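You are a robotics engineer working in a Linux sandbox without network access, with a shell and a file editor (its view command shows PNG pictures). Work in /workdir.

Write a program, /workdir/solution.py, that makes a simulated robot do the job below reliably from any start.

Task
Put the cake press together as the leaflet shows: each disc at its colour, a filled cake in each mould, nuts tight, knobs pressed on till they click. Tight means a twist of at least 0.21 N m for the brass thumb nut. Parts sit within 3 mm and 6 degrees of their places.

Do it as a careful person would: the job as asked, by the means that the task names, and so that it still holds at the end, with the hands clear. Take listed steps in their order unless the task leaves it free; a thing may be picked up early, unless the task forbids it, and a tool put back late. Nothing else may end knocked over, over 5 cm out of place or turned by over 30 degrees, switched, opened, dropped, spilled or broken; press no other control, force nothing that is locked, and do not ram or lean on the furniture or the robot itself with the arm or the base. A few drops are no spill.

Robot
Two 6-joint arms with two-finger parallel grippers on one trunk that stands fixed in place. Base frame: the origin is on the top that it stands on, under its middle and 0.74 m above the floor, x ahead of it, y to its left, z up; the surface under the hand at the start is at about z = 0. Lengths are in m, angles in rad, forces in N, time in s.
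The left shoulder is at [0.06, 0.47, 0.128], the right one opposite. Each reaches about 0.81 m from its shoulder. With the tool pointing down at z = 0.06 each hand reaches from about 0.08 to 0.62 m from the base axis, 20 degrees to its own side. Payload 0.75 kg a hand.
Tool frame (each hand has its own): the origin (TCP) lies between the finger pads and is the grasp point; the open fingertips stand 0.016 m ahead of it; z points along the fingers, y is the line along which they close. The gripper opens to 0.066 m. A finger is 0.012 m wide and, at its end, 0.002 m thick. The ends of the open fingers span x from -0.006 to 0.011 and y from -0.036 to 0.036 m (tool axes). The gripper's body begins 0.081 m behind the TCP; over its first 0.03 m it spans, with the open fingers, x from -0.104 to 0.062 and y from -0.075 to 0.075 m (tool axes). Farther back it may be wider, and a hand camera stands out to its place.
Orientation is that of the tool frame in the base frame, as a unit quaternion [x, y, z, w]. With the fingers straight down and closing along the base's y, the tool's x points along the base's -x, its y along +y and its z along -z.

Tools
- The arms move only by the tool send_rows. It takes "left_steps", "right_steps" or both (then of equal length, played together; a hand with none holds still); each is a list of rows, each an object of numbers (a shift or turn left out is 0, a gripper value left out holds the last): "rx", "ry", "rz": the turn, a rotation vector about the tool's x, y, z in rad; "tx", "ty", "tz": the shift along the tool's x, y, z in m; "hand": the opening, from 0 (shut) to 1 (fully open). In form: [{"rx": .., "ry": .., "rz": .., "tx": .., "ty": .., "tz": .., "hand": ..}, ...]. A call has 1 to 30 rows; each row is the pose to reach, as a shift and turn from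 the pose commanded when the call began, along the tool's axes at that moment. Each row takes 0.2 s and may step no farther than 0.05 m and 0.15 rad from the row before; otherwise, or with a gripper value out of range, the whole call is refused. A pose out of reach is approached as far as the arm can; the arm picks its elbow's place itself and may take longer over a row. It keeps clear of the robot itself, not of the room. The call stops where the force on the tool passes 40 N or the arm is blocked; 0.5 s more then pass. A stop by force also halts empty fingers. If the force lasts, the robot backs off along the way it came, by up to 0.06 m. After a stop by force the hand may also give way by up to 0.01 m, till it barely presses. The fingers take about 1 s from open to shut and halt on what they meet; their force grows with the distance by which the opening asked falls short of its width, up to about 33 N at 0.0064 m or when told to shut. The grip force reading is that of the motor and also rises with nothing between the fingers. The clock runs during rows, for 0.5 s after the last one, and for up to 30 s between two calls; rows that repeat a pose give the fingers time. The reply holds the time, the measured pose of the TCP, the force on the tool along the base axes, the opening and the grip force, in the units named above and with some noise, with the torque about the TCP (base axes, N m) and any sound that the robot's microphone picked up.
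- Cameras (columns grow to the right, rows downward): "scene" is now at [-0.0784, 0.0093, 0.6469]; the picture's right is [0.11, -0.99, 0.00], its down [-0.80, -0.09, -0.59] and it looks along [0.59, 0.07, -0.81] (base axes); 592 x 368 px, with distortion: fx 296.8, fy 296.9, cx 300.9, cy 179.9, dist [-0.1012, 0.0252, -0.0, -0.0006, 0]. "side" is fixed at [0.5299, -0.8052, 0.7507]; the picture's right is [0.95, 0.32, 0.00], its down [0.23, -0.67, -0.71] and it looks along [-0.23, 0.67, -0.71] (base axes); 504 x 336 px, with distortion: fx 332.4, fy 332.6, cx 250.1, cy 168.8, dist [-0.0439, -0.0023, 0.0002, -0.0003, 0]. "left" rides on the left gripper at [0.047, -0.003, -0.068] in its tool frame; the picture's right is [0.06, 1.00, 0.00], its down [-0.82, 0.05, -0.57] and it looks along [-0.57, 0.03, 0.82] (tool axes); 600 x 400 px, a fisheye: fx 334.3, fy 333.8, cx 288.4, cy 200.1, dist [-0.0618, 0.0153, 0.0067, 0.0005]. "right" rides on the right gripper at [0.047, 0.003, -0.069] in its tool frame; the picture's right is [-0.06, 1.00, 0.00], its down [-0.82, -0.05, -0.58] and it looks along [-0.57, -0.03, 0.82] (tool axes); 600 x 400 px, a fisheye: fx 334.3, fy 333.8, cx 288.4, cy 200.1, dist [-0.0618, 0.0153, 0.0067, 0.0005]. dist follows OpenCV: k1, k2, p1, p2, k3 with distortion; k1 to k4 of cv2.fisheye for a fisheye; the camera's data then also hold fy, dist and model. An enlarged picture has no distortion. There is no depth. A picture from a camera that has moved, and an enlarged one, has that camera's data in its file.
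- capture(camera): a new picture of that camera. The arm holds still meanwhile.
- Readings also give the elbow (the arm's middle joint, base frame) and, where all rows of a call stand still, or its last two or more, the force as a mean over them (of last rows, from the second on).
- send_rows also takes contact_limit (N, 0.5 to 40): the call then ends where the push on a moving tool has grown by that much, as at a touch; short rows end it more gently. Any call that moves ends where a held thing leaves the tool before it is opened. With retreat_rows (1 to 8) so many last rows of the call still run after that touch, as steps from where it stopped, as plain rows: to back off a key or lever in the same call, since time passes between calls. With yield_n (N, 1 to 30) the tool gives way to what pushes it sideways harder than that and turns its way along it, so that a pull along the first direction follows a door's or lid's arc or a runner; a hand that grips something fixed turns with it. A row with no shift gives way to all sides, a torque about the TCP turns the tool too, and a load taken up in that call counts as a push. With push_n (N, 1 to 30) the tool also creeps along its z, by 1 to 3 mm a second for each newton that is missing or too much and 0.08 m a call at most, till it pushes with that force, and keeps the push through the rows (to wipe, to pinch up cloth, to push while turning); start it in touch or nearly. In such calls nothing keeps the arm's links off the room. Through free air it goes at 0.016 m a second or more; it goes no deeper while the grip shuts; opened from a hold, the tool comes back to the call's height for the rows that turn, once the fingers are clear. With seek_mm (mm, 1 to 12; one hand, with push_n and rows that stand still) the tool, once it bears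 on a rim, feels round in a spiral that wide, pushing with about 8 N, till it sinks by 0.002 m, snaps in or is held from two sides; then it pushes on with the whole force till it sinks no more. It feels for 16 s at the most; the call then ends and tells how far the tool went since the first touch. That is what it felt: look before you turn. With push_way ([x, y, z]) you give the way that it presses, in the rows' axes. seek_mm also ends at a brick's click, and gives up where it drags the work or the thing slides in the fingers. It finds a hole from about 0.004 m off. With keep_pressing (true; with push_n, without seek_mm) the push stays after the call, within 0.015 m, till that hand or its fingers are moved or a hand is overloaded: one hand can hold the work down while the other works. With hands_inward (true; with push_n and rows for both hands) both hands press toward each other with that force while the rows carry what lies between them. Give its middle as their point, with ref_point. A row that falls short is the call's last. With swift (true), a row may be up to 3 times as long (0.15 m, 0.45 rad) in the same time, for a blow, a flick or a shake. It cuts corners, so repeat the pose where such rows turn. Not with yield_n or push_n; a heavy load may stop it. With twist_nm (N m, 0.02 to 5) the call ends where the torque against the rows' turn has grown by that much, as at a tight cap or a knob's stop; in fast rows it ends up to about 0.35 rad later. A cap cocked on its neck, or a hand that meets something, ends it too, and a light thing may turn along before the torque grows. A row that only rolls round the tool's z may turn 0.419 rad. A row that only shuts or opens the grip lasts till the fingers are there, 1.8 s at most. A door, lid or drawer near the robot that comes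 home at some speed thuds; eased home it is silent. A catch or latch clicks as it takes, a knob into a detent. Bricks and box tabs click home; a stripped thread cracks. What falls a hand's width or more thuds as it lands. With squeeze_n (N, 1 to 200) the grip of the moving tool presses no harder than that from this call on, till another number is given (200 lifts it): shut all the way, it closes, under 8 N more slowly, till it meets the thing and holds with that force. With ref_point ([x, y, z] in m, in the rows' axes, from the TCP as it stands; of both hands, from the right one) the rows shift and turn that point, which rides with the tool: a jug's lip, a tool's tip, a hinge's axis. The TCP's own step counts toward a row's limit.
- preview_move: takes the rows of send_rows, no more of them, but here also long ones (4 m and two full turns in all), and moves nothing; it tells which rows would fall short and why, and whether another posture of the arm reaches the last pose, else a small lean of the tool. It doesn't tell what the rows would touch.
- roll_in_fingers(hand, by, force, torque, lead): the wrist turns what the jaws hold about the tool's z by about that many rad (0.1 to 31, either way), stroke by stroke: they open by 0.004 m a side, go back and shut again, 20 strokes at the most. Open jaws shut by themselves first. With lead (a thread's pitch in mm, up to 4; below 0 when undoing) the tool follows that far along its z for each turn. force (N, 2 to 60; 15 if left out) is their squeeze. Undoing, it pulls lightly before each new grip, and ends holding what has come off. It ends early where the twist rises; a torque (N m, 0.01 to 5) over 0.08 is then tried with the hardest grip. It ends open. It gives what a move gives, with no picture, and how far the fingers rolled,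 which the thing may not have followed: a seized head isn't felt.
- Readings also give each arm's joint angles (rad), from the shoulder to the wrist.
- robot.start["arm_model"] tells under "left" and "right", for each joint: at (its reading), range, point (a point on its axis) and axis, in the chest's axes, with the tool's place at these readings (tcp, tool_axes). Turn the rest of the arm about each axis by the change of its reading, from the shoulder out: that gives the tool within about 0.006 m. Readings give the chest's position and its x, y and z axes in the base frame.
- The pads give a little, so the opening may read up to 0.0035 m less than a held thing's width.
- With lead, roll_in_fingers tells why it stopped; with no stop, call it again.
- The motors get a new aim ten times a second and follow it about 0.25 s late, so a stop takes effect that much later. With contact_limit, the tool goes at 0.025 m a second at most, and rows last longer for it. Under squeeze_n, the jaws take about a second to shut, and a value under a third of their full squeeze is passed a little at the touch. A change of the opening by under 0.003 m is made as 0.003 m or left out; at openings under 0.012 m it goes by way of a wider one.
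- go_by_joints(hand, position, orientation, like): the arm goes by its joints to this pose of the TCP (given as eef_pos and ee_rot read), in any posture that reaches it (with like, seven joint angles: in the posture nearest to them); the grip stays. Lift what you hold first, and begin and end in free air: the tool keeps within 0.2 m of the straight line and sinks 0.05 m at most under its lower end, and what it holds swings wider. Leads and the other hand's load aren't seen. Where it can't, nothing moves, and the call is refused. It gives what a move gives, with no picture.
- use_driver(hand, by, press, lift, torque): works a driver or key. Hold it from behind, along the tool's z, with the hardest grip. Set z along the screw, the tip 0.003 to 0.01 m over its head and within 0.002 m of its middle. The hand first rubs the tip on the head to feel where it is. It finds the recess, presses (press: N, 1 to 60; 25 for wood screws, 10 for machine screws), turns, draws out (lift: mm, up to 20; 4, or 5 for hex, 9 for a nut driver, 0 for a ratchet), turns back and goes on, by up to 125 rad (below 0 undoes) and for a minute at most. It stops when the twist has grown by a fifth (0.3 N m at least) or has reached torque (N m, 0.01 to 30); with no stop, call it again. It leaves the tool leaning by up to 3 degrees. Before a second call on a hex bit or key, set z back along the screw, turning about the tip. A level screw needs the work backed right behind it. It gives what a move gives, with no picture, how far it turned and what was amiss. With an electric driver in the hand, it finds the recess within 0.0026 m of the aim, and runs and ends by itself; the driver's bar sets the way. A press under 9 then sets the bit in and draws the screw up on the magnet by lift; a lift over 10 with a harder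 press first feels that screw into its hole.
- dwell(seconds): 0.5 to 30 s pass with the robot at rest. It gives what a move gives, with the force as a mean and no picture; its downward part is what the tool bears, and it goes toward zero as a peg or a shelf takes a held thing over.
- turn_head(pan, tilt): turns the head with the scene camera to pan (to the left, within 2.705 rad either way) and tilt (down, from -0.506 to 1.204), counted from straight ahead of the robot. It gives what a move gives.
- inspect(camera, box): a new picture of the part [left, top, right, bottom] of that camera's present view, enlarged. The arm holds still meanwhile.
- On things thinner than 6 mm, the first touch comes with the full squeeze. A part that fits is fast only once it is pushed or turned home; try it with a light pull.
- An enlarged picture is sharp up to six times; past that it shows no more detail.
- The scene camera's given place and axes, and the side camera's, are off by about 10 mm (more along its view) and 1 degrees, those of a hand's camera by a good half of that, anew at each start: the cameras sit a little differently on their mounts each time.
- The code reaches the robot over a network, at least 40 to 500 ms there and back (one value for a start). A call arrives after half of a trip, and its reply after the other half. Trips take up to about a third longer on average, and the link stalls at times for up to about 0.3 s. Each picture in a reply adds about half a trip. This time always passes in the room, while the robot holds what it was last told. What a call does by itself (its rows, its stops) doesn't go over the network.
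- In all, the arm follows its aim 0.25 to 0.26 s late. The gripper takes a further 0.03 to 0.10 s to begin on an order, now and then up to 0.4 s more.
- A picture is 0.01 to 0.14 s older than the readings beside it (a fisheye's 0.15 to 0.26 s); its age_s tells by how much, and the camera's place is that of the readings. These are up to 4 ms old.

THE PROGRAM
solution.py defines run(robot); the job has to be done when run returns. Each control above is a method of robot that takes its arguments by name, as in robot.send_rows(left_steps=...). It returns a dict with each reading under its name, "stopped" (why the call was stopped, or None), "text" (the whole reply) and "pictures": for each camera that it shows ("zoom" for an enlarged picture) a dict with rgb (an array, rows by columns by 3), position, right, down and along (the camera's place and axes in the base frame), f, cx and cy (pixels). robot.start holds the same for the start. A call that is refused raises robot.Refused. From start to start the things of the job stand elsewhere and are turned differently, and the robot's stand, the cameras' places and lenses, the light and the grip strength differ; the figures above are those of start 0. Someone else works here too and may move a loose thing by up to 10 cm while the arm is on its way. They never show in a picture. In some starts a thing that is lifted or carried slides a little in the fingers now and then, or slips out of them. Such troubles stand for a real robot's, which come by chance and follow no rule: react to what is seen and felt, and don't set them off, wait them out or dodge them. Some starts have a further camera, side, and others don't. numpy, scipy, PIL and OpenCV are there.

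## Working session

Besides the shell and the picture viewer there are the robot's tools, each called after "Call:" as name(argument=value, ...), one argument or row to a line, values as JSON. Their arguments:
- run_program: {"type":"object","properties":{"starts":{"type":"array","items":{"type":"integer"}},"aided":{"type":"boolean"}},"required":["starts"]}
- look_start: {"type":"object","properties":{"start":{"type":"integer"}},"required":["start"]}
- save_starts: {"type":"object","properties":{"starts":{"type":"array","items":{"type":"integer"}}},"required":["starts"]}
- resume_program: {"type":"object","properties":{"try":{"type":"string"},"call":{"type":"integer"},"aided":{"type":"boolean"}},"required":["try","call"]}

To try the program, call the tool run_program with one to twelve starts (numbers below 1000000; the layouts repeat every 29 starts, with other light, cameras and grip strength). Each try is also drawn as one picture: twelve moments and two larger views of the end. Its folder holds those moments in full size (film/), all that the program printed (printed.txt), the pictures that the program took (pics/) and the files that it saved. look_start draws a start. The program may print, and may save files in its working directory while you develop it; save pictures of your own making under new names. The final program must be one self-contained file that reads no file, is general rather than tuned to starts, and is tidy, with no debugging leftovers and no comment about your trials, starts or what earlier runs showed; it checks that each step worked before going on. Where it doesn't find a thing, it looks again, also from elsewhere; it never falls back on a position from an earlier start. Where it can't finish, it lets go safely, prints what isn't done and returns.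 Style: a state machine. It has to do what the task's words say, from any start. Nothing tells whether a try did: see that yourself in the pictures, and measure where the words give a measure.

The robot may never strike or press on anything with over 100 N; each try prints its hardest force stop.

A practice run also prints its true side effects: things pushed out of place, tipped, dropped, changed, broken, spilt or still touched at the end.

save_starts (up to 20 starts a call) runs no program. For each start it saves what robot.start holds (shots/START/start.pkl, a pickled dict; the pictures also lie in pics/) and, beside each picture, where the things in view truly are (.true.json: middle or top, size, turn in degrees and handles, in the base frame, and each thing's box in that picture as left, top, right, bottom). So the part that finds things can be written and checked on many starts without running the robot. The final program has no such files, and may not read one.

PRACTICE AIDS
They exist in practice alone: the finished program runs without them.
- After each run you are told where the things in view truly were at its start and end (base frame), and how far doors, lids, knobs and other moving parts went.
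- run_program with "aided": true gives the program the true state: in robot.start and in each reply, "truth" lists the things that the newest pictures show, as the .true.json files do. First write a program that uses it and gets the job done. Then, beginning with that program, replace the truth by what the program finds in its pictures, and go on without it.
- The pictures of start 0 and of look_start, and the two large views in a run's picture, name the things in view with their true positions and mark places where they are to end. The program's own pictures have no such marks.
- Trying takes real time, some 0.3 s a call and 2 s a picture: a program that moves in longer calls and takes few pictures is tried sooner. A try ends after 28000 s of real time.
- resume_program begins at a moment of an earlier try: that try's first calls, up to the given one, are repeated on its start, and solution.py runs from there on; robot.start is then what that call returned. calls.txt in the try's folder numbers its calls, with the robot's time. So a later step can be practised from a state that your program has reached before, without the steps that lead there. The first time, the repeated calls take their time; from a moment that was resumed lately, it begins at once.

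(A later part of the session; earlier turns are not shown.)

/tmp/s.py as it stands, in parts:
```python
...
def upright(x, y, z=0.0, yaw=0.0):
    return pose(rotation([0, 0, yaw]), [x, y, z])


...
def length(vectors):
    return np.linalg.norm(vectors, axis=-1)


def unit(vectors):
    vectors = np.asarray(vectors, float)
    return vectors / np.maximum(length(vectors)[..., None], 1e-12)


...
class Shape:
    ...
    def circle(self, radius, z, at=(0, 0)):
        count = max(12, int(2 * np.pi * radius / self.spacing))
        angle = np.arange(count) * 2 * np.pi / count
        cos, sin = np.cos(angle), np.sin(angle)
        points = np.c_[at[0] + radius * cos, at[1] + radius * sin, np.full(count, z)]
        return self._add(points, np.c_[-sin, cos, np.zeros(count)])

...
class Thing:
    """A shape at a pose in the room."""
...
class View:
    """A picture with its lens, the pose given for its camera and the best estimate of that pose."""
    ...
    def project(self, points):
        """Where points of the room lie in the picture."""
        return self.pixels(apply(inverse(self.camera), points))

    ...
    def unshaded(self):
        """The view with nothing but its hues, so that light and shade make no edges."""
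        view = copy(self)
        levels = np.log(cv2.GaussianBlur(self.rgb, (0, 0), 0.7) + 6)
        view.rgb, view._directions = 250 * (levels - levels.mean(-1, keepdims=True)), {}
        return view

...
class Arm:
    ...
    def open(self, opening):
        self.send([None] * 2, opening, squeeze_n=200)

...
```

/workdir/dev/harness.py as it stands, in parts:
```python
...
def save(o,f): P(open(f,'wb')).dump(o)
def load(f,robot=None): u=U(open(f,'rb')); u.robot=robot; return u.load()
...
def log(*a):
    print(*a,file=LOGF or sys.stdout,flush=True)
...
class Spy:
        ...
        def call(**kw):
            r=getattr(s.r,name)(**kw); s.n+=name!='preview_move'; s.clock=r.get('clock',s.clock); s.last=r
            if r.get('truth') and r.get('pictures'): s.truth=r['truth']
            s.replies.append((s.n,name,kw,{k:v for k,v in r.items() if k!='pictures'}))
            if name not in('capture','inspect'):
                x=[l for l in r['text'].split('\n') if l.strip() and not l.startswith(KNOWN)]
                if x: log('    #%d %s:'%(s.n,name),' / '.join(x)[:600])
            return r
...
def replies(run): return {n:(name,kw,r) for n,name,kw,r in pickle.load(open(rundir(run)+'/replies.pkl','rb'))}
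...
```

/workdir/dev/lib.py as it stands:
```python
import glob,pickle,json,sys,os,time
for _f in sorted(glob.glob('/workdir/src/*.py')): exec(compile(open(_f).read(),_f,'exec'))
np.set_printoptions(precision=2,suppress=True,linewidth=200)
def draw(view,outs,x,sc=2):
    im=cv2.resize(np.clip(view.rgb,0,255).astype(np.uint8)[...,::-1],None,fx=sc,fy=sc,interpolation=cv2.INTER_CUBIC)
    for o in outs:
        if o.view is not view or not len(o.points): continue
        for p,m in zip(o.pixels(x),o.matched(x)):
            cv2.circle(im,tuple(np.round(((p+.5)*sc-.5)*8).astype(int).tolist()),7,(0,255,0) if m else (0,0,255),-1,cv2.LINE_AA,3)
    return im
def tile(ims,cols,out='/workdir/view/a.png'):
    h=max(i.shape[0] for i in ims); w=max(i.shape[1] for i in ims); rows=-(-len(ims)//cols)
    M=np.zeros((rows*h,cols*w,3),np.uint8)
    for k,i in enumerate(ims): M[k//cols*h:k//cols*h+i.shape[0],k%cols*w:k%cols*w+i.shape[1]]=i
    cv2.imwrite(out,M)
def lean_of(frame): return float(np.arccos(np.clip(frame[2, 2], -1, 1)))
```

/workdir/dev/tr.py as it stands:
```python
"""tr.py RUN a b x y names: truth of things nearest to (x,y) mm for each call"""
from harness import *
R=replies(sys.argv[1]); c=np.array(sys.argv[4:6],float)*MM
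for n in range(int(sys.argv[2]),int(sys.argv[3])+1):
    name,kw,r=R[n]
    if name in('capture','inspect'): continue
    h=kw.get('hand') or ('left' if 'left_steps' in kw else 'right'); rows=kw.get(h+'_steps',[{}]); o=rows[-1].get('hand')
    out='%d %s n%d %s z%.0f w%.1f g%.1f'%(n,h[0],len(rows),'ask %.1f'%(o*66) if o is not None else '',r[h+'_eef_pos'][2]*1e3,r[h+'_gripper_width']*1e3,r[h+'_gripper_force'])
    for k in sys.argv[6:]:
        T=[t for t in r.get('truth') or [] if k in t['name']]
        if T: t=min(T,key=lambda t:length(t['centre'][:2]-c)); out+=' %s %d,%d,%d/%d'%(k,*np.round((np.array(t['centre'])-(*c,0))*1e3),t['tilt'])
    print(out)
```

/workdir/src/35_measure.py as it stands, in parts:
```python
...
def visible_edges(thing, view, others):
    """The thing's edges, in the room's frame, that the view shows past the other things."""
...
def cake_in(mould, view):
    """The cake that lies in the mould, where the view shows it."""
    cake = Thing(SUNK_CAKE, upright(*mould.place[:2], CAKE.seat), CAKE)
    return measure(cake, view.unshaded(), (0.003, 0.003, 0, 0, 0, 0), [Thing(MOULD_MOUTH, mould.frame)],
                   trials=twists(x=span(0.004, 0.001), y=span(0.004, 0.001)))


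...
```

```bash
cd /workdir/dev
for s in 101 15 22; do python sum.py 057_start$s 0 100 | cut -c1-420 | sed 's/ tilt 0.0//g; s/ tilt 0$//; s/ t=[0-9]*//g; s/ tilt 0 / /g' | tail -n +8; done
```

```text
#215 cake 0 r l30 c6.4: w=40.8 ov97:rece0.00 ov99:rece0.00 SINK_CAKE#243 [2.1 -1.5 0.0] TRUE [4.6 -1.8 0.0] CENTRE_CAKE#258 [-0.2 -0.1 0.0] TRUE [2.6 -0.8 0.0]
#268 cake 1 r l10 c1.6: w=41.9 SINK_CAKE#295 [0.6 -1.8 0.0] TRUE [1.7 -1.8 0.0] CENTRE_CAKE#307 [0.0 -0.7 0.0] TRUE [2.7 -0.8 0.0]
#319 cake 2 r l0 c0.0: w=40.6 SINK_CAKE#344 [3.1 1.3 -0.0] TRUE [4.8 0.2 0.0] CENTRE_CAKE#353 [0.2 1.1 0.0] TRUE [1.8 0.2 0.0]
#365 plunger 0 r RELAY l0 c4.0: w=10.7 [0.1 0.6 -0.0] tilt 0.2 TRUE [1.0 0.0 0.0]
#383 plunger 0 l l0 c0.0: w=10.7 ov143:rece0.49 ENTER#405 [-0.8 0.0 -2.3] tilt 0.2 TRUE [0.6 0.2 0.0]
#414 plunger 1 r RELAY l0 c4.0: w=10.7 [0.7 0.0 -0.0] tilt 0.1 TRUE [2.0 -1.0 0.0]
#435 plunger 1 l l0 c0.0: w=10.7 ENTER#458 [1.2 0.3 -2.4] tilt 0.4 TRUE [1.7 1.2 0.0] CENTRE#466 [-0.0 -0.1 0.4] tilt 0.4 TRUE [0.7 0.2 0.0]
#476 plunger 2 r l0 c0.0: w=10.7 ENTER#502 [-0.5 -1.0 -2.1] tilt 0.2 TRUE [0.8 -1.8 0.0]
#510 bar 0 l l0 c3.5: w=31.7 ENTER#532 [-0.1 -0.8 0.1] tilt 0.1 TRUE [0.7 -0.8 0.0]
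#545 nut 0 r RELAY l0 c4.0: w=28.6 ov201:part0.44 ov202:part0.49 [0.7 0.3 -0.0]
#569 nut 0 l l0 c0.0: w=29.1 [0.1 -0.1 5.9] SCREW#595 TIGHTEN#634 [-0.3 -0.2 -0.0]
#652 nut 1 r RELAY l20 c7.3: ov239:part0.00
   !! APPROACH: the nut is not where it was SURVEY#662
#674 nut 1 l RELAY l0 c4.1: w=28.3 [0.3 -1.3 0.0]
#693 nut 1 r l0 c0.0: w=29.1 ov251:part0.48 ov254:part0.48 [-0.4 1.4 5.5] ov263:nut_0.49 SCREW#724 TIGHTEN#769 [-1.0 0.8 0.1]
#789 knob 0 l l0 c0.1: w=30.7 [-0.1 -1.0 2.3] TRUE [0.6 -0.8 3.5] tilt 1 snap PRESS#830 [-1.2 -2.0 0.9] TRUE [-0.4 -1.8 1.5] CENTRE#846 [-0.9 0.7 0.4] TRUE [0.6 0.2 1.5]
#864 knob 1 l l0 c0.1: w=30.7 [-0.2 0.9 2.4] TRUE [0.7 1.2 3.5] snap PRESS#899 [0.1 0.8 1.3] TRUE [0.7 1.2 1.5]
#923 knob 2 l RELAY l10 c6.2: w=30.4 [0.9 -1.3 0.0] TRUE [2.0 -1.0 1.5]
#944 knob 2 r l0 c0.9: w=30.9 [-0.4 0.3 1.4] TRUE [0.8 -0.8 3.5] snap PRESS#984 [-0.9 -0.6 0.1] TRUE [-0.2 -0.8 1.5]
#1012 CHOOSE INSPECT#1012
#210 mould 2 l RELAY l0 c4.1: w=56.8 [-0.2 -0.1 -0.0] TRUE [-0.0 0.0 0.0]
#230 mould 2 r l0 c0.0: w=56.8 ENTER#257 [0.0 0.0 -0.6] TRUE [0.5 0.0 0.0]
#266 cake 0 r l10 c1.2: w=41.4 SINK_CAKE#289 [-0.2 -1.6 0.0] TRUE [1.5 -3.0 0.0]
#301 cake 1 r l0 c0.0: w=40.7 SINK_CAKE#320 [1.6 1.9 0.0] TRUE [1.5 1.0 0.0] CENTRE_CAKE#328 [0.8 -0.1 0.0] TRUE [1.5 0.0 0.0]
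#339 cake 2 r l0 c0.0: w=42.1 SINK_CAKE#357 [-1.5 2.0 0.0] TRUE [-0.5 1.0 0.0] CENTRE_CAKE#365 [-0.8 1.8 0.0] TRUE [0.5 1.0 0.0] CENTRE_CAKE#378 [-1.3 1.3 0.0] TRUE [-0.5 0.0 0.0] CENTRE_CAKE#390 [-0.5 1.3 0.0] TRUE [0.5 0.0 0.0]
#403 plunger 0 r l10 c3.7: w=10.8 ENTER#421 [0.8 0.6 -1.5] tilt 0.4 TRUE [0.5 0.0 0.0]
#427 plunger 1 r l0 c0.0: w=10.8 ENTER#444 [0.3 -0.6 -0.2] tilt 0.2 TRUE [0.5 -1.0 0.0]
#451 plunger 2 r l10 c5.4: w=10.8 ENTER#479 [0.0 -0.5 -1.8] tilt 0.1 TRUE [0.5 -1.0 0.0]
#487 bar 0 r l0 c0.1: w=31.7 ENTER#505 [0.2 1.1 0.8] tilt 0.2 TRUE [0.5 0.0 0.0]
#516 nut 0 l l0 c2.2: w=28.3 [0.4 -0.3 6.7] SCREW#540 TIGHTEN#579 [-0.1 -0.4 0.6]
#613 nut 1 r RELAY l20 c7.3: w=29.0 [0.4 0.1 0.0]
#635 nut 1 r l0 c0.0: w=29.0 [0.4 1.0 5.4] SCREW#654 TIGHTEN#697 [-0.1 0.4 1.2]
#724 knob 0 l l0 c0.1: w=30.8 [-0.2 0.3 2.7] TRUE [0.5 0.0 3.5] snap PRESS#760 [-0.3 0.3 0.9] TRUE [0.5 0.0 1.5]
#785 knob 1 l RELAY l0 c4.2: w=30.6 [-0.5 0.7 -0.0] TRUE [-0.0 1.0 1.5]
#803 knob 1 r l0 c0.1: w=30.8 [-0.9 0.5 2.5] TRUE [-0.5 0.0 3.5] tilt 1 snap PRESS#842 [0.6 0.6 1.4] TRUE [1.5 0.0 1.5]
#865 knob 2 l RELAY l0 c4.2: w=30.4 [-0.0 0.6 -0.0] TRUE [-0.0 0.0 1.5]
#886 knob 2 r l0 c0.1: w=30.8 [-0.5 0.4 2.6] TRUE [0.5 0.0 3.5] snap PRESS#925 [1.2 1.4 1.0] TRUE [1.5 1.0 1.5] CENTRE#942 [-0.3 -0.2 1.1] TRUE [0.5 0.0 1.5]
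#957 CHOOSE INSPECT#957
#217 mould 2 l RELAY l0 c4.1: w=56.6 ov93:part0.27 ov94:part0.48 [0.1 0.4 -0.0] TRUE [-0.0 0.0 0.0]
#237 mould 2 r l0 c0.0: w=57.0 ENTER#263 [-0.4 -0.1 -0.6] TRUE [0.6 -1.1 0.0]
#270 cake 0 r l10 c1.3: w=42.2 SINK_CAKE#292 [1.1 0.1 0.0] TRUE [1.6 -0.1 0.0]
#304 cake 1 r l0 c0.0: w=40.3 SINK_CAKE#327 [-0.7 2.0 0.0] TRUE [-0.4 0.9 0.0] CENTRE_CAKE#336 [-0.0 1.0 0.0] TRUE [0.6 -0.1 0.0]
#350 cake 2 r l0 c0.0: w=40.7 SINK_CAKE#368 [1.0 0.1 0.0] TRUE [1.6 0.9 0.0]
#377 plunger 0 l l0 c0.0: w=10.6 ENTER#403 [-1.2 1.0 -2.4] tilt 0.3 TRUE [-0.4 0.9 0.0] CENTRE#409 [-1.5 -0.3 -1.2] tilt 0.4 TRUE [-1.4 -0.1 0.0] CENTRE#422 [-0.4 -0.4 -1.9] tilt 0.6 TRUE [-0.4 -0.1 0.0]
#433 plunger 1 r l0 c0.0: w=10.6 ENTER#453 [-0.3 0.6 -1.1] tilt 0.1 TRUE [0.6 -0.1 0.0]
#459 plunger 2 r l0 c0.1: w=10.6 ENTER#481 [0.5 0.2 -2.8] tilt 0.2 TRUE [0.6 -0.1 0.0]
#490 bar 0 r l0 c0.2: w=31.5 ENTER#512 [0.4 -0.2 0.5] TRUE [0.6 -0.1 0.0]
#521 nut 0 l l0 c0.1: w=28.5 ov198:part0.49 [0.3 -0.6 5.6] SCREW#545 TIGHTEN#585 [0.1 0.2 0.7]
#603 nut 1 r l0 c0.0: w=28.9 [-0.0 0.5 5.9] SCREW#630 TIGHTEN#670 [-0.7 -0.1 -1.8]
#692 knob 0 l l0 c0.1: w=30.8 [-0.8 -0.5 3.0] TRUE [-0.4 -1.1 3.5] tilt 1 snap PRESS#739 [-0.6 0.3 1.7] TRUE [0.6 -0.1 1.5]
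#761 knob 1 r l0 c0.6: w=30.4 [-0.1 -0.5 2.4] TRUE [0.6 -1.1 3.5] snap PRESS#800 [0.3 -1.4 1.8] TRUE [1.6 -2.1 1.5]
#826 knob 2 l RELAY l10 c5.5: w=30.8 [0.2 -0.5 -0.0] TRUE [-0.0 -1.0 1.5]
#847 knob 2 r l0 c0.1: w=30.8 [-1.1 -0.2 2.7] TRUE [0.6 -0.1 3.5] snap PRESS#892 [-0.2 0.6 0.9] TRUE [0.6 0.9 1.5]
#916 CHOOSE INSPECT#916
```

```bash
cd /workdir/dev; cat > cds.py <<'E'
"""builds cake-in-mould data set: (run,call,view,mould,seat,true offset,tilt)"""
from harness import *
out=[]
for run in sys.argv[1:]:
  for d in sorted(glob.glob('/workdir/runs/%s*'%run)):
    if not os.path.exists(d+'/replies.pkl'): continue
    R={n:(a,k,r) for n,a,k,r in pickle.load(open(d+'/replies.pkl','rb'))}; last=None; bad=0
    for l in open(d+'/log.txt'):
        w=l.split()
        if len(w)>1 and w[1]=='cake_in': last=w[0][2:]
        if w and w[0]=='VERIFY_CAKE' and last:
            n=int(w[1][1:]); A=load(d+'/ck/%04d_VERIFY_CAKE.pkl'%n)[0]; seat=A.transfer.goal[:3,3]
            a=load(d+'/ov/%s.pkl'%last); last=None
            T=[t for t in R[n+1][2].get('truth') or [] if 'cake' in t['name']]
            if not T: continue
            t=min(T,key=lambda t:length(t['centre']-seat))
            if t['centre'][2]>.06: continue
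            P0=A.bench.plate.place; c=np.array([round(P0[0]/.05)*.05,round((P0[1]-.015)/.05)*.05+.015,0])
            if t['tilt']>20:
                bad+=1
                if bad>3: continue
            fs=sorted(glob.glob(d+'/pics/*_%s.json'%A.arm.hand)); 
            cand=[f for f in fs if length(np.array(json.load(open(f))['position'])-a[1].given[:3,3])<1e-6]
            best=None
            for f in cand:
                p=json.load(open(f)); p['rgb']=cv2.imread(f[:-4]+'png')[...,::-1]; v=View(p); e=np.abs(v.unshaded().rgb-a[1].rgb).mean()
                if best is None or e<best[0]: best=e,v
            v=best[1]; v.camera=a[1].camera; v.blocked=a[1].blocked
            out.append((os.path.basename(d),n,v,a[4][0].frame,seat,np.array(t['centre'])-c+P0*(1,1,0)-seat,t['tilt']))
save(out,'/workdir/view/cakes.pkl'); print(len(out))
E
python cds.py 037 057 045 046 047 048; python - <<'E'
from harness import *
D=load('/workdir/view/cakes.pkl'); rows=[]
for run,n,v,mf,seat,t,tilt in D:
    s=cake_in(Thing(MOULD.shape,mf),v); e=(s.place-seat-t)[:2]; u=unit((v.camera[:3,3]-seat)[:2]); rows.append((length(e),e@u,e@(u[::-1]*(-1,1)),*e,tilt,s,v,seat,t,run,n))
up=[r for r in rows if r[5]<20]; M=np.array([r[:5] for r in up])*1e3; print(len(up),'mean',M.mean(0).round(2),'sd',M.std(0).round(2))
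ims=[]
for r in sorted(up,key=lambda r:-r[0])[:7]+sorted(up,key=lambda r:r[0])[:2]+[r for r in rows if r[5]>20][::3][:3]:
    s,v,seat,t=r[6:10]; p=v.project(seat+.013*UP); k=2.8; Mx=np.array([[k,0,200-k*p[0]],[0,k,200-k*p[1]]])
    im=(255*(cv2.warpAffine(v.rgb[...,::-1].copy(),Mx,(400,400),flags=cv2.INTER_CUBIC).clip(0,255)/255)**.7).astype('u1')
    for th,c in((s,(0,0,255)),(replace(s,frame=upright(*(seat+t)[:2],CAKE.seat)),(0,255,0))):
        for q in v.project(visible_edges(th,v,[])[::3,:3]): cv2.circle(im,tuple(np.int32(np.round((q-p)*k+200)).tolist()),1,c,-1)
    cv2.putText(im,'%s %d e%.1f m%.2f t%d'%(r[10][:3]+r[10][9:],r[11],r[0]*1e3,s.match,r[5]),(5,20),0,.55,(0,255,255),2); ims.append(im)
tile(ims,4)
E
```

```text
178
166 mean [167.9   95.03 -75.07  17.66 120.13] sd [213.72 188.7  153.59  29.   241.42]
```

View /workdir/view/a.png

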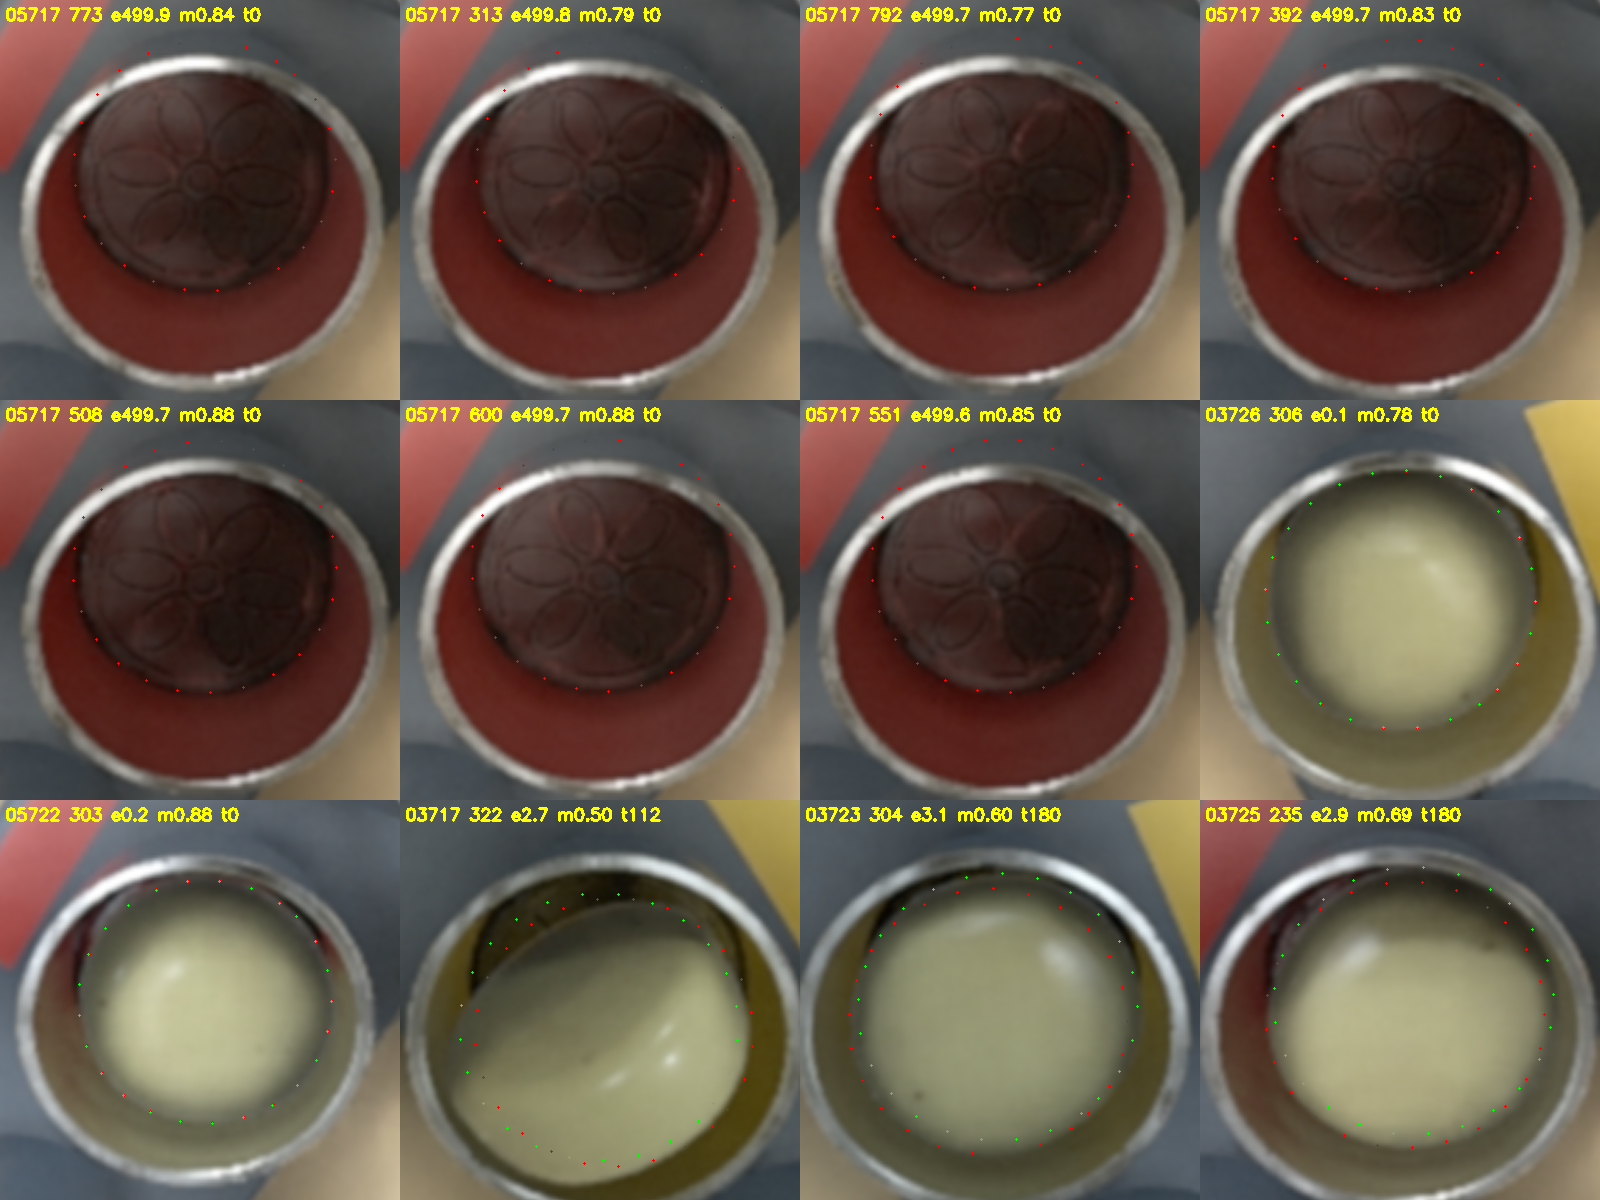

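```bash
cd /workdir; wc -l src/*.py; cat src/70_machine.py | head -420
```

```text
    15 src/00_head.py
    65 src/10_geometry.py
   147 src/20_shapes.py
   182 src/25_parts.py
   191 src/30_vision.py
   239 src/35_measure.py
   331 src/40_arm.py
   145 src/50_bench.py
   310 src/60_plan.py
   586 src/70_machine.py
  2211 total


# ---------------------------------------------------------------------------
# The state machine
# ---------------------------------------------------------------------------

State = Enum("State", """
    CLEAR_VIEW SURVEY CALIBRATE SEARCH
    CHOOSE APPROACH GRASP CARRY ALIGN ENTER LOWER RELEASE VERIFY CENTRE ACCEPT
    SINK_CAKE VIEW_CAKE VERIFY_CAKE LEVEL_CAKE CENTRE_CAKE
    SCREW TIGHTEN
    BRACE_ROD PRESS
    INSPECT RECOVER GIVE_UP DONE
""")

HEAD_TILT = 1.09
# Where a hand looks at the plate from to learn its geometry: x, y to its own side, z, pitch, roll.
LOOKOUTS = ((0.28, 0.36, 0.26, 0.0, 0.0), (0.43, 0.30, 0.21, 0.0, 0.25), (0.45, 0.14, 0.20, 0.2, 0.0),
            (0.30, 0.17, 0.27, 0.3, -0.25), (0.14, 0.24, 0.20, 0.0, 0.2), (0.16, 0.06, 0.23, 0.2, -0.2),
            (0.20, -0.03, 0.19, 0.0, 0.0))
JOBS = [(kind, index) for kind in KINDS for index in range(len(kind.places))]
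PATIENCE = 8            # setbacks with one part before giving up
NUDGES = 5              # tries to centre a part that has play
PITCH = 0.00125
WRIST_FRICTION = 0.06   # N m of the torque reading that do not reach the nut
TIGHT = 0.21
AIMED_TORQUE = 0.27


def park_pose(arm):
    return pose(DOWNWARD, (0.28, 0.5 * arm.side, 0.288))


class Assembly:
    """Each state is the method of its name, and returns the next state."""

    def __init__(self, robot):
        self.robot = robot
        self.bench = Bench(robot)
        self.arms = [Arm(robot, hand) for hand in SHOULDERS]
        self.arm = None        # the arm at work; the other one is parked, or braces a rod
        self.job = None        # the kind of part and the index of the place that is being filled
        self.transfer = None
        self.stance = None
        self.grasped = None    # the held part as it sat when the fingers closed
        self.brace = None
        self.tight = False
        self.setbacks = Counter()   # for each job
        self.failures = Counter()   # for each grip, in the present job
        self.nudges = 0
        self.state = State.CLEAR_VIEW

    def step(self):
        try:
            self.state = getattr(self, self.state.name.lower())()
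        except (Setback, self.robot.Refused) as trouble:
            print(f"Setback in {self.state.name}: {trouble}")
            self.setbacks[self.job] += 1
            if self.transfer:
                self.failures[self.transfer.lean, self.transfer.pick.arm] += 1
            self.state = State.RECOVER if self.setbacks[self.job] < PATIENCE + 3 else State.GIVE_UP

    # -- Helpers -------------------------------------------------------------

    @property
    def fastened(self):
        return self.arm.clicked if self.job[0] is KNOB else self.tight

    def nudge(self, complaint):
        """Counts one more small correction; too many of them are a setback."""
        self.nudges = (self.nudges + 1) % (NUDGES + 1)
        if not self.nudges:
            raise Setback(complaint)

    def travel(self, arm, goal):
        hands = [Thing(GRIPPER, other.tool) for other in self.arms if other is not arm]
        arm.relax()
        arm.follow(plan_way(arm, goal, self.bench.things + hands))

    def use(self, arm):
        """Parks the arm at work, unless it is this one."""
        if self.arm not in (arm, None):
            self.travel(self.arm, park_pose(self.arm))
        self.arm = arm

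    def lookouts(self):
        """Takes the arm at work round the plate, and yields a picture from each side."""
        arm = self.arm
        for x, y, z, pitch, roll in LOOKOUTS:
            place = np.array([x, y * arm.side, z])
            way = self.bench.plate.place - place
            turn = Rotation.from_euler("ZYX", (np.arctan2(way[1], way[0]), pitch, roll * arm.side))
            self.travel(arm, pose(turn.as_matrix() @ DOWNWARD, place))
            yield arm.look()

    def find_part(self):
        """Measures the part that is to be taken and moves the stance with it. Tells whether it rests as thought."""
        part, long = self.transfer.part, self.transfer.part.kind is BAR
        view, others = self.arm.look(), self.bench.all_but(part)
        trials = twists(x=span(0.008, 0.001), y=span(0.008, 0.001), rz=span(8 * DEG * part.on_side, 4 * DEG))
        if long:
            trials = twists(x=span(0.008, 0.001), y=span(0.12, 0.002), rz=span(3 * DEG, DEG))
        seen = measure(part, view, (0.01, 0.01 + 0.1 * long, 0.0005, 0, 0, 0.1 * (long or part.on_side)), others,
                       rotation(yaw_of(part.frame) * UP), trials=trials, tries=3)
        if seen.match < SURE and part.kind.rests:
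            turned = best_rest(part, view, others)
            if turned.match > max(seen.match + 0.08, 0.5) and turned.frame[:3, 2] @ part.frame[:3, 2] < 0.98:
                part.frame = turned.frame
                return False
        if seen.match < 0.4 or length(seen.place - part.place) > 0.015:
            self.bench.loose.remove(part)
            raise Setback(f"the {part.kind.name} is not where it was")
        self.stance = replace(self.stance, way=seen.frame @ inverse(part.frame) @ self.stance.way)
        part.frame = seen.frame
        return True

    def find_held(self, view):
        """Measures how the part sits in the fingers."""
        arm, kind, tool = self.arm, self.arm.held.kind, self.arm.tool
        if not arm.grips(kind.width):
            raise Setback(f"the {kind.name} has slipped out of the fingers")
        part = part_in_fingers(self.grasped.moved(tool), view, tool)
        if part.match > 0.4:
            arm.held = part.moved(inverse(tool))
        elif self.transfer.final:
            raise Setback(f"the {kind.name} is not in the fingers as it was")

    def tool_over(self, seat, height):
        """The tool's pose that holds the part at a height over its seat, turned as it is to rest there."""
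        yaw = yaw_of(inverse(seat) @ self.arm.tool @ self.arm.held.frame)
        if self.arm.held.kind is BAR:
            yaw = np.pi * round(yaw / np.pi)
        return shifted(seat, height * UP) @ upright(0, 0, 0, yaw) @ inverse(self.arm.held.frame)

    def receiver(self):
        """The seated part that the held one has to go onto, if there is one."""
        kind, index = self.job
        below = {MOULD: DISC, CAKE: MOULD, PLUNGER: MOULD}.get(kind)
        return self.bench.seated.get((below, index)) if self.transfer.final else None

    def find_receiver(self, view):
        receiver = self.receiver()
        if receiver:
            others = self.bench.fixtures + ([self.arm.held.moved(self.arm.tool)] if self.arm.held else [])
            seen = measure(receiver, view, (0.001, 0.001, 0, 0, 0, 0), others,
                           trials=twists(x=span(0.002, 0.0005), y=span(0.002, 0.0005)))
            if seen.match > 0.6 and length(seen.place[:2] - self.transfer.goal[:2, 3]) < 0.003:
                receiver.frame = seen.frame

    def aim_point(self):
        """Where the held part has to go."""
        goal, receiver = self.transfer.goal.copy(), self.receiver()
        if receiver:
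            goal[:2, 3] = receiver.place[:2]
        if self.job[0] is BAR and self.transfer.final:
            rods = [self.bench.strays(self.bench.seated[PLUNGER, index], index)[1] for index in range(len(STATIONS))]
            goal[:2, 3] += (np.min(rods, 0) + np.max(rods, 0)) / 2
        if self.brace:
            clamp = self.brace.arm.tool
            goal[:3, 3] = apply(clamp, apply(inverse(clamp), goal[:3, 3]) * (1, 0, 1))
        return goal

    def fingertips_at(self, place):
        """The tool's pose, turned as in the present stance, that has the fingertips at a place."""
        return pose(self.stance.tool[:3, :3], place) @ pose(place=-TIP_MIDDLE)

    def hand_over(self):
        """Notes that the held part now rests where it is."""
        part = self.transfer.part = replace(self.arm.held.moved(self.arm.tool), shape=self.arm.held.kind.shape)
        self.bench.loose.append(part)
        self.arm.held = None

    def regrip_nut(self, forward=0.0):
        """Lets go of the nut, rolls the wrist back and centres on it. Returns its height over its seat."""
        arm, nut, seat = self.arm, self.transfer.part, self.transfer.goal
        arm.open(NUT.width + 0.01)
        arm.roll(arm.limits[0, 5] + 0.03 - arm.joints[5], 0.4)
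        seen = nut_on_stud(nut, seat, arm.look())
        if seen.match < 0.35:
            raise Setback("the nut is not seen on its stud")
        nut.frame = seen.frame
        if nut.tilt > COCKED:
            raise Setback("the nut hangs askew on its stud")
        arm.settle(upright(*nut.place, yaw_of(arm.tool) + np.pi) @ upright(forward, 0) @ grip_on(NUT, 0), 0.8 * MM, 3)
        return nut.place[2] - seat[2, 3]

    def withdraw_brace(self):
        if self.brace:
            arm = self.brace.arm
            arm.open(self.brace.opening)
            self.travel(self.arm, park_pose(self.arm))
            arm.relax()
            if length(difference(arm.tool, self.brace.tool)[:3]) < 0.03:
                arm.follow(arm.joints_for(self.brace.way[1:]))
            self.travel(arm, park_pose(arm))
            self.brace = None

    def find_placed(self):
        """The part that has just been set down, as the best of up to three pictures shows it."""
        arm, part, goal, final = self.arm, self.transfer.part, self.transfer.goal, self.transfer.final
        kind = part.kind
        perch = kind.perch * (final and not self.fastened)
        tilt = 0.02 * (kind in (PLUNGER, BAR))
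        spread = (0.003, 0.003, 0.002 * final, tilt, tilt, 0.02 * (kind is BAR or part.on_side))
        trials = twists(x=span(0.005, 0.001), y=span(0.005, 0.001), z=span(perch / 2, 0.001))
        part.frame = pose(goal[:3, :3], (*part.place[:2], goal[2, 3] + perch / 2))
        sights = []
        while len(sights) < 3:
            if sights:
                arm.follow(climb(arm, arm.tool, arm.tool[2, 3] + 0.02))
            sights.append(measure(part, arm.look(), spread, self.bench.things, trials=trials, tries=3))
            if sights[-1].match > 0.55 and sights[-1].place[2] < goal[2, 3] + perch + 0.002:
                return sights[-1]
        return max(sights, key=lambda seen: seen.match)

    # -- States --------------------------------------------------------------

    def clear_view(self):
        for arm in self.arms:
            arm.read(self.robot.go_by_joints(hand=arm.hand, position=park_pose(arm)[:3, 3].tolist(),
                                             orientation=[0, 1, 0, 0]))
        self.robot.turn_head(pan=0.0, tilt=HEAD_TILT)
        return State.SURVEY

    def survey(self):
        bench = self.bench
        first = bench.plate is None
        self.use(None)
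        plan = bench.overview()
        bench.loose = [part for part in bench.loose if bench.on_plate(part) or bench.confirms(plan, part)]
        if first:
            bench.read_marks(plan)
            bench.find_leaflet(plan)
        bench.take_stock(plan)
        if first:
            bench.find_tray()
        return State.CALIBRATE

    def calibrate(self):
        for arm in self.arms[::-1]:
            if len(arm.geometry.sightings) >= 5:
                continue
            self.use(arm)
            pictures = []
            for opening in (0.02, FULL_OPENING):
                arm.open(opening)
                pictures.append((arm.capture(), arm.opening))
            arm.geometry.learn_mount(pictures)
            for view in self.lookouts():
                limit = (9 if len(arm.geometry.sightings) < 1 else 3) * DEG
                trials = twists(rx=span(limit, 0.5 * DEG), ry=span(limit, 0.5 * DEG),
                                rz=span(limit / 2, 1.5 * DEG), z=span(limit / 12, 0.012))
                landmarks = [self.bench.plate, *self.bench.loose]
                motion, match, covariance = register(landmarks, view, view.camera, [0.02] * 3 + [0.1] * 3,
                                                     self.bench.things, trials, 3, 3)
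                if match > 0.5:
                    arm.geometry.learn(arm.readings, inverse(motion) @ view.camera, covariance)
            if len(arm.geometry.sightings) < 5:
                raise Setback(f"the {arm.hand} hand's camera did not make out the table")
        return State.SEARCH

    def search(self):
        """Looks with the hands for whatever the head has not found."""
        for arm in self.arms:
            if not self.bench.complete:
                self.use(arm)
                for view in itertools.chain([arm.look()], self.lookouts()):
                    self.bench.take_stock(from_above([view]))
                    if self.bench.complete:
                        break
        return State.CHOOSE

    def choose(self):
        bench = self.bench
        jobs = [job for job in JOBS if job not in bench.seated]
        if not jobs:
            return State.INSPECT
        kind, index = self.job = jobs[0]
        if self.setbacks[self.job] >= PATIENCE:
            return State.GIVE_UP
        parts = [part for part in bench.loose if part.kind is kind]
        if kind is DISC:
            parts = [part for part in parts
                     if np.argmin([hue_gap(part.colour, mark) for mark in bench.marks]) == index]
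        if kind is CAKE and self.transfer and self.transfer.part in parts and bench.on_plate(self.transfer.part):
            return State.VIEW_CAKE
        self.transfer = parts and plan_transfer(self.arms, bench, parts, index, self.failures)
        if not self.transfer:
            raise Setback(f"no {kind.name} can be taken")
        return State.APPROACH

    def approach(self):
        self.stance = self.transfer.pick
        self.use(self.stance.arm)
        self.arm.open(self.stance.opening)
        self.travel(self.arm, self.stance.gate)
        if self.transfer.final and perched(self.transfer.part, self.transfer.goal):
            return State.VERIFY
        if self.find_part():
            self.arm.settle(shifted(self.stance.gate, (0.005 - HOVER) * UP), 1.2 * MM)
            if self.find_part():
                return State.GRASP
        self.setbacks[self.job] += 1
        return State.CHOOSE

    def grasp(self):
        arm, part = self.arm, self.transfer.part
        arm.settle(self.stance.tool, 0.8 * MM)
        arm.shut(part.kind.squeeze)
        if not arm.grips(part.kind.width):
            raise Setback(f"the fingers missed the {part.kind.name}")
        self.bench.loose.remove(part)
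        if part.kind is CAKE:
            part = replace(part, shape=HELD_CAKE, frame=upright(*part.place, yaw_of(arm.tool)))
        arm.held = self.grasped = part.moved(inverse(arm.tool))
        arm.held.frame[1, 3] = 0
        arm.move_straight(shifted(arm.tool, 0.015 * UP))
        return State.BRACE_ROD if self.transfer.brace else State.CARRY

    def brace_rod(self):
        """The other hand clamps the rod and rests on the bar, so that the push on the knob stays off the cake."""
        self.travel(self.arm, park_pose(self.arm))
        stance = self.brace = self.transfer.brace
        arm = stance.arm
        arm.open(stance.opening)
        self.travel(arm, stance.gate)
        arm.move_straight(stance.way[1])
        arm.settle(stance.tool, 0.6 * MM)
        arm.sink_till_touch(0.008)
        arm.shut(200)
        if not arm.grips(PLUNGER.width):
            raise Setback("the fingers missed the plunger's rod")
        return State.CARRY if self.arm.held else State.APPROACH

    def carry(self):
        arm, transfer = self.arm, self.transfer
        self.find_held(arm.look())
        stance = place_stance(arm, arm.held.kind, transfer.goal, transfer.final, inverse(arm.held.frame),
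                              with_brace(self.bench.things, transfer.brace))
        if stance is None:
            raise Setback(f"the {arm.held.kind.name} cannot be set down as it is held")
        self.stance = stance
        self.travel(arm, stance.gate)
        return State.ALIGN

    def align(self):
        arm, kind, final = self.arm, self.arm.held.kind, self.transfer.final
        for _ in range(1 + final):
            view = arm.look()
            self.find_held(view)
            self.find_receiver(view)
            arm.settle(self.tool_over(self.aim_point(), (kind.entry - kind.seat) * final + 0.003),
                       (0.5 if final else 2) * MM)
        if final and kind is CAKE:
            return State.SINK_CAKE
        return State.ENTER if final and kind.halts else State.LOWER

    def enter(self):
        """Eases the part onto what takes it, a little aside after each catch, and then centres them together."""
        arm, kind = self.arm, self.arm.held.kind
        aside = rotation(2.4 * self.nudges * UP) @ (MM * bool(self.nudges), 0, 0)
        for height in np.subtract(kind.halts, kind.seat):
            goal = shifted(self.tool_over(self.aim_point(), height), aside)
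            arm.settle(goal, 0.6 * MM, 2)
            if arm.tool[2, 3] - goal[2, 3] > 0.003:
                self.nudge(f"the {kind.name} keeps catching on the way down")
                return State.ALIGN
        self.nudges = 0
        arm.settle(self.tool_over(self.transfer.goal, height), 0.5 * MM, 3)
        return State.LOWER

    def lower(self):
        arm, kind, final = self.arm, self.arm.held.kind, self.transfer.final
        goal = self.tool_over(self.transfer.goal if kind.halts else self.aim_point(), kind.perch * final - 0.001)
        arm.move_straight(goal)
        if arm.tool[2, 3] - goal[2, 3] > 0.003:
            arm.settle(goal, 1.5 * MM, 3)
        if arm.tool[2, 3] - goal[2, 3] > 0.004:
            raise Setback(f"the {kind.name} does not go down into its place")
        self.hand_over()
        return State.RELEASE

    def release(self):
        arm, part = self.arm, self.transfer.part
        arm.open(self.stance.opening)
        arm.follow(climb(arm, arm.tool, part.place[2] + part.kind.height + TIP + 0.015))
        if self.brace and self.fastened:
            self.brace.arm.open(self.brace.opening)
        return State.VERIFY

    def verify(self):
        part, seen = self.transfer.part, self.find_placed()
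        kind, error = part.kind, seen.place - self.transfer.goal[:3, 3]
        if seen.match > 0.35:
            part.frame = seen.frame
        if not self.fastened:
            if seen.match <= 0.35:
                self.bench.loose.remove(part)
                raise Setback(f"the {kind.name} is not where it was put")
            if not self.transfer.final:
                return State.CHOOSE
            if kind is NUT:
                return State.SCREW
            if length(error[:2]) > 0.005 or error[2] > kind.perch + 0.004:
                raise Setback(f"the {kind.name} does not sit in its place")
            if kind is KNOB:
                return State.PRESS if self.brace else State.BRACE_ROD
        askew = seen.match > 0.5 and length(self.bench.strays(part, self.job[1])).max() > kind.leeway
        return State.CENTRE if askew and self.nudges < NUDGES else State.ACCEPT

    def sink_cake(self):
        """Lets go of the cake as low as the fingers fit into the mould, so that it has no room to turn over."""
        arm, goal = self.arm, self.tool_over(self.aim_point(), 0)
        fingertips = apply(goal, FINGER_BALLS[:, :3])[:, 2].min()
        arm.settle(shifted(goal, (CAKE.entry - 0.006 - fingertips) * UP), 0.8 * MM, 3)
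        self.hand_over()
        arm.open(arm.opening + 0.002)
        arm.shut(CAKE.squeeze)
        arm.follow(climb(arm, arm.tool, arm.tool[2, 3] + 0.025))
        return State.VIEW_CAKE
```

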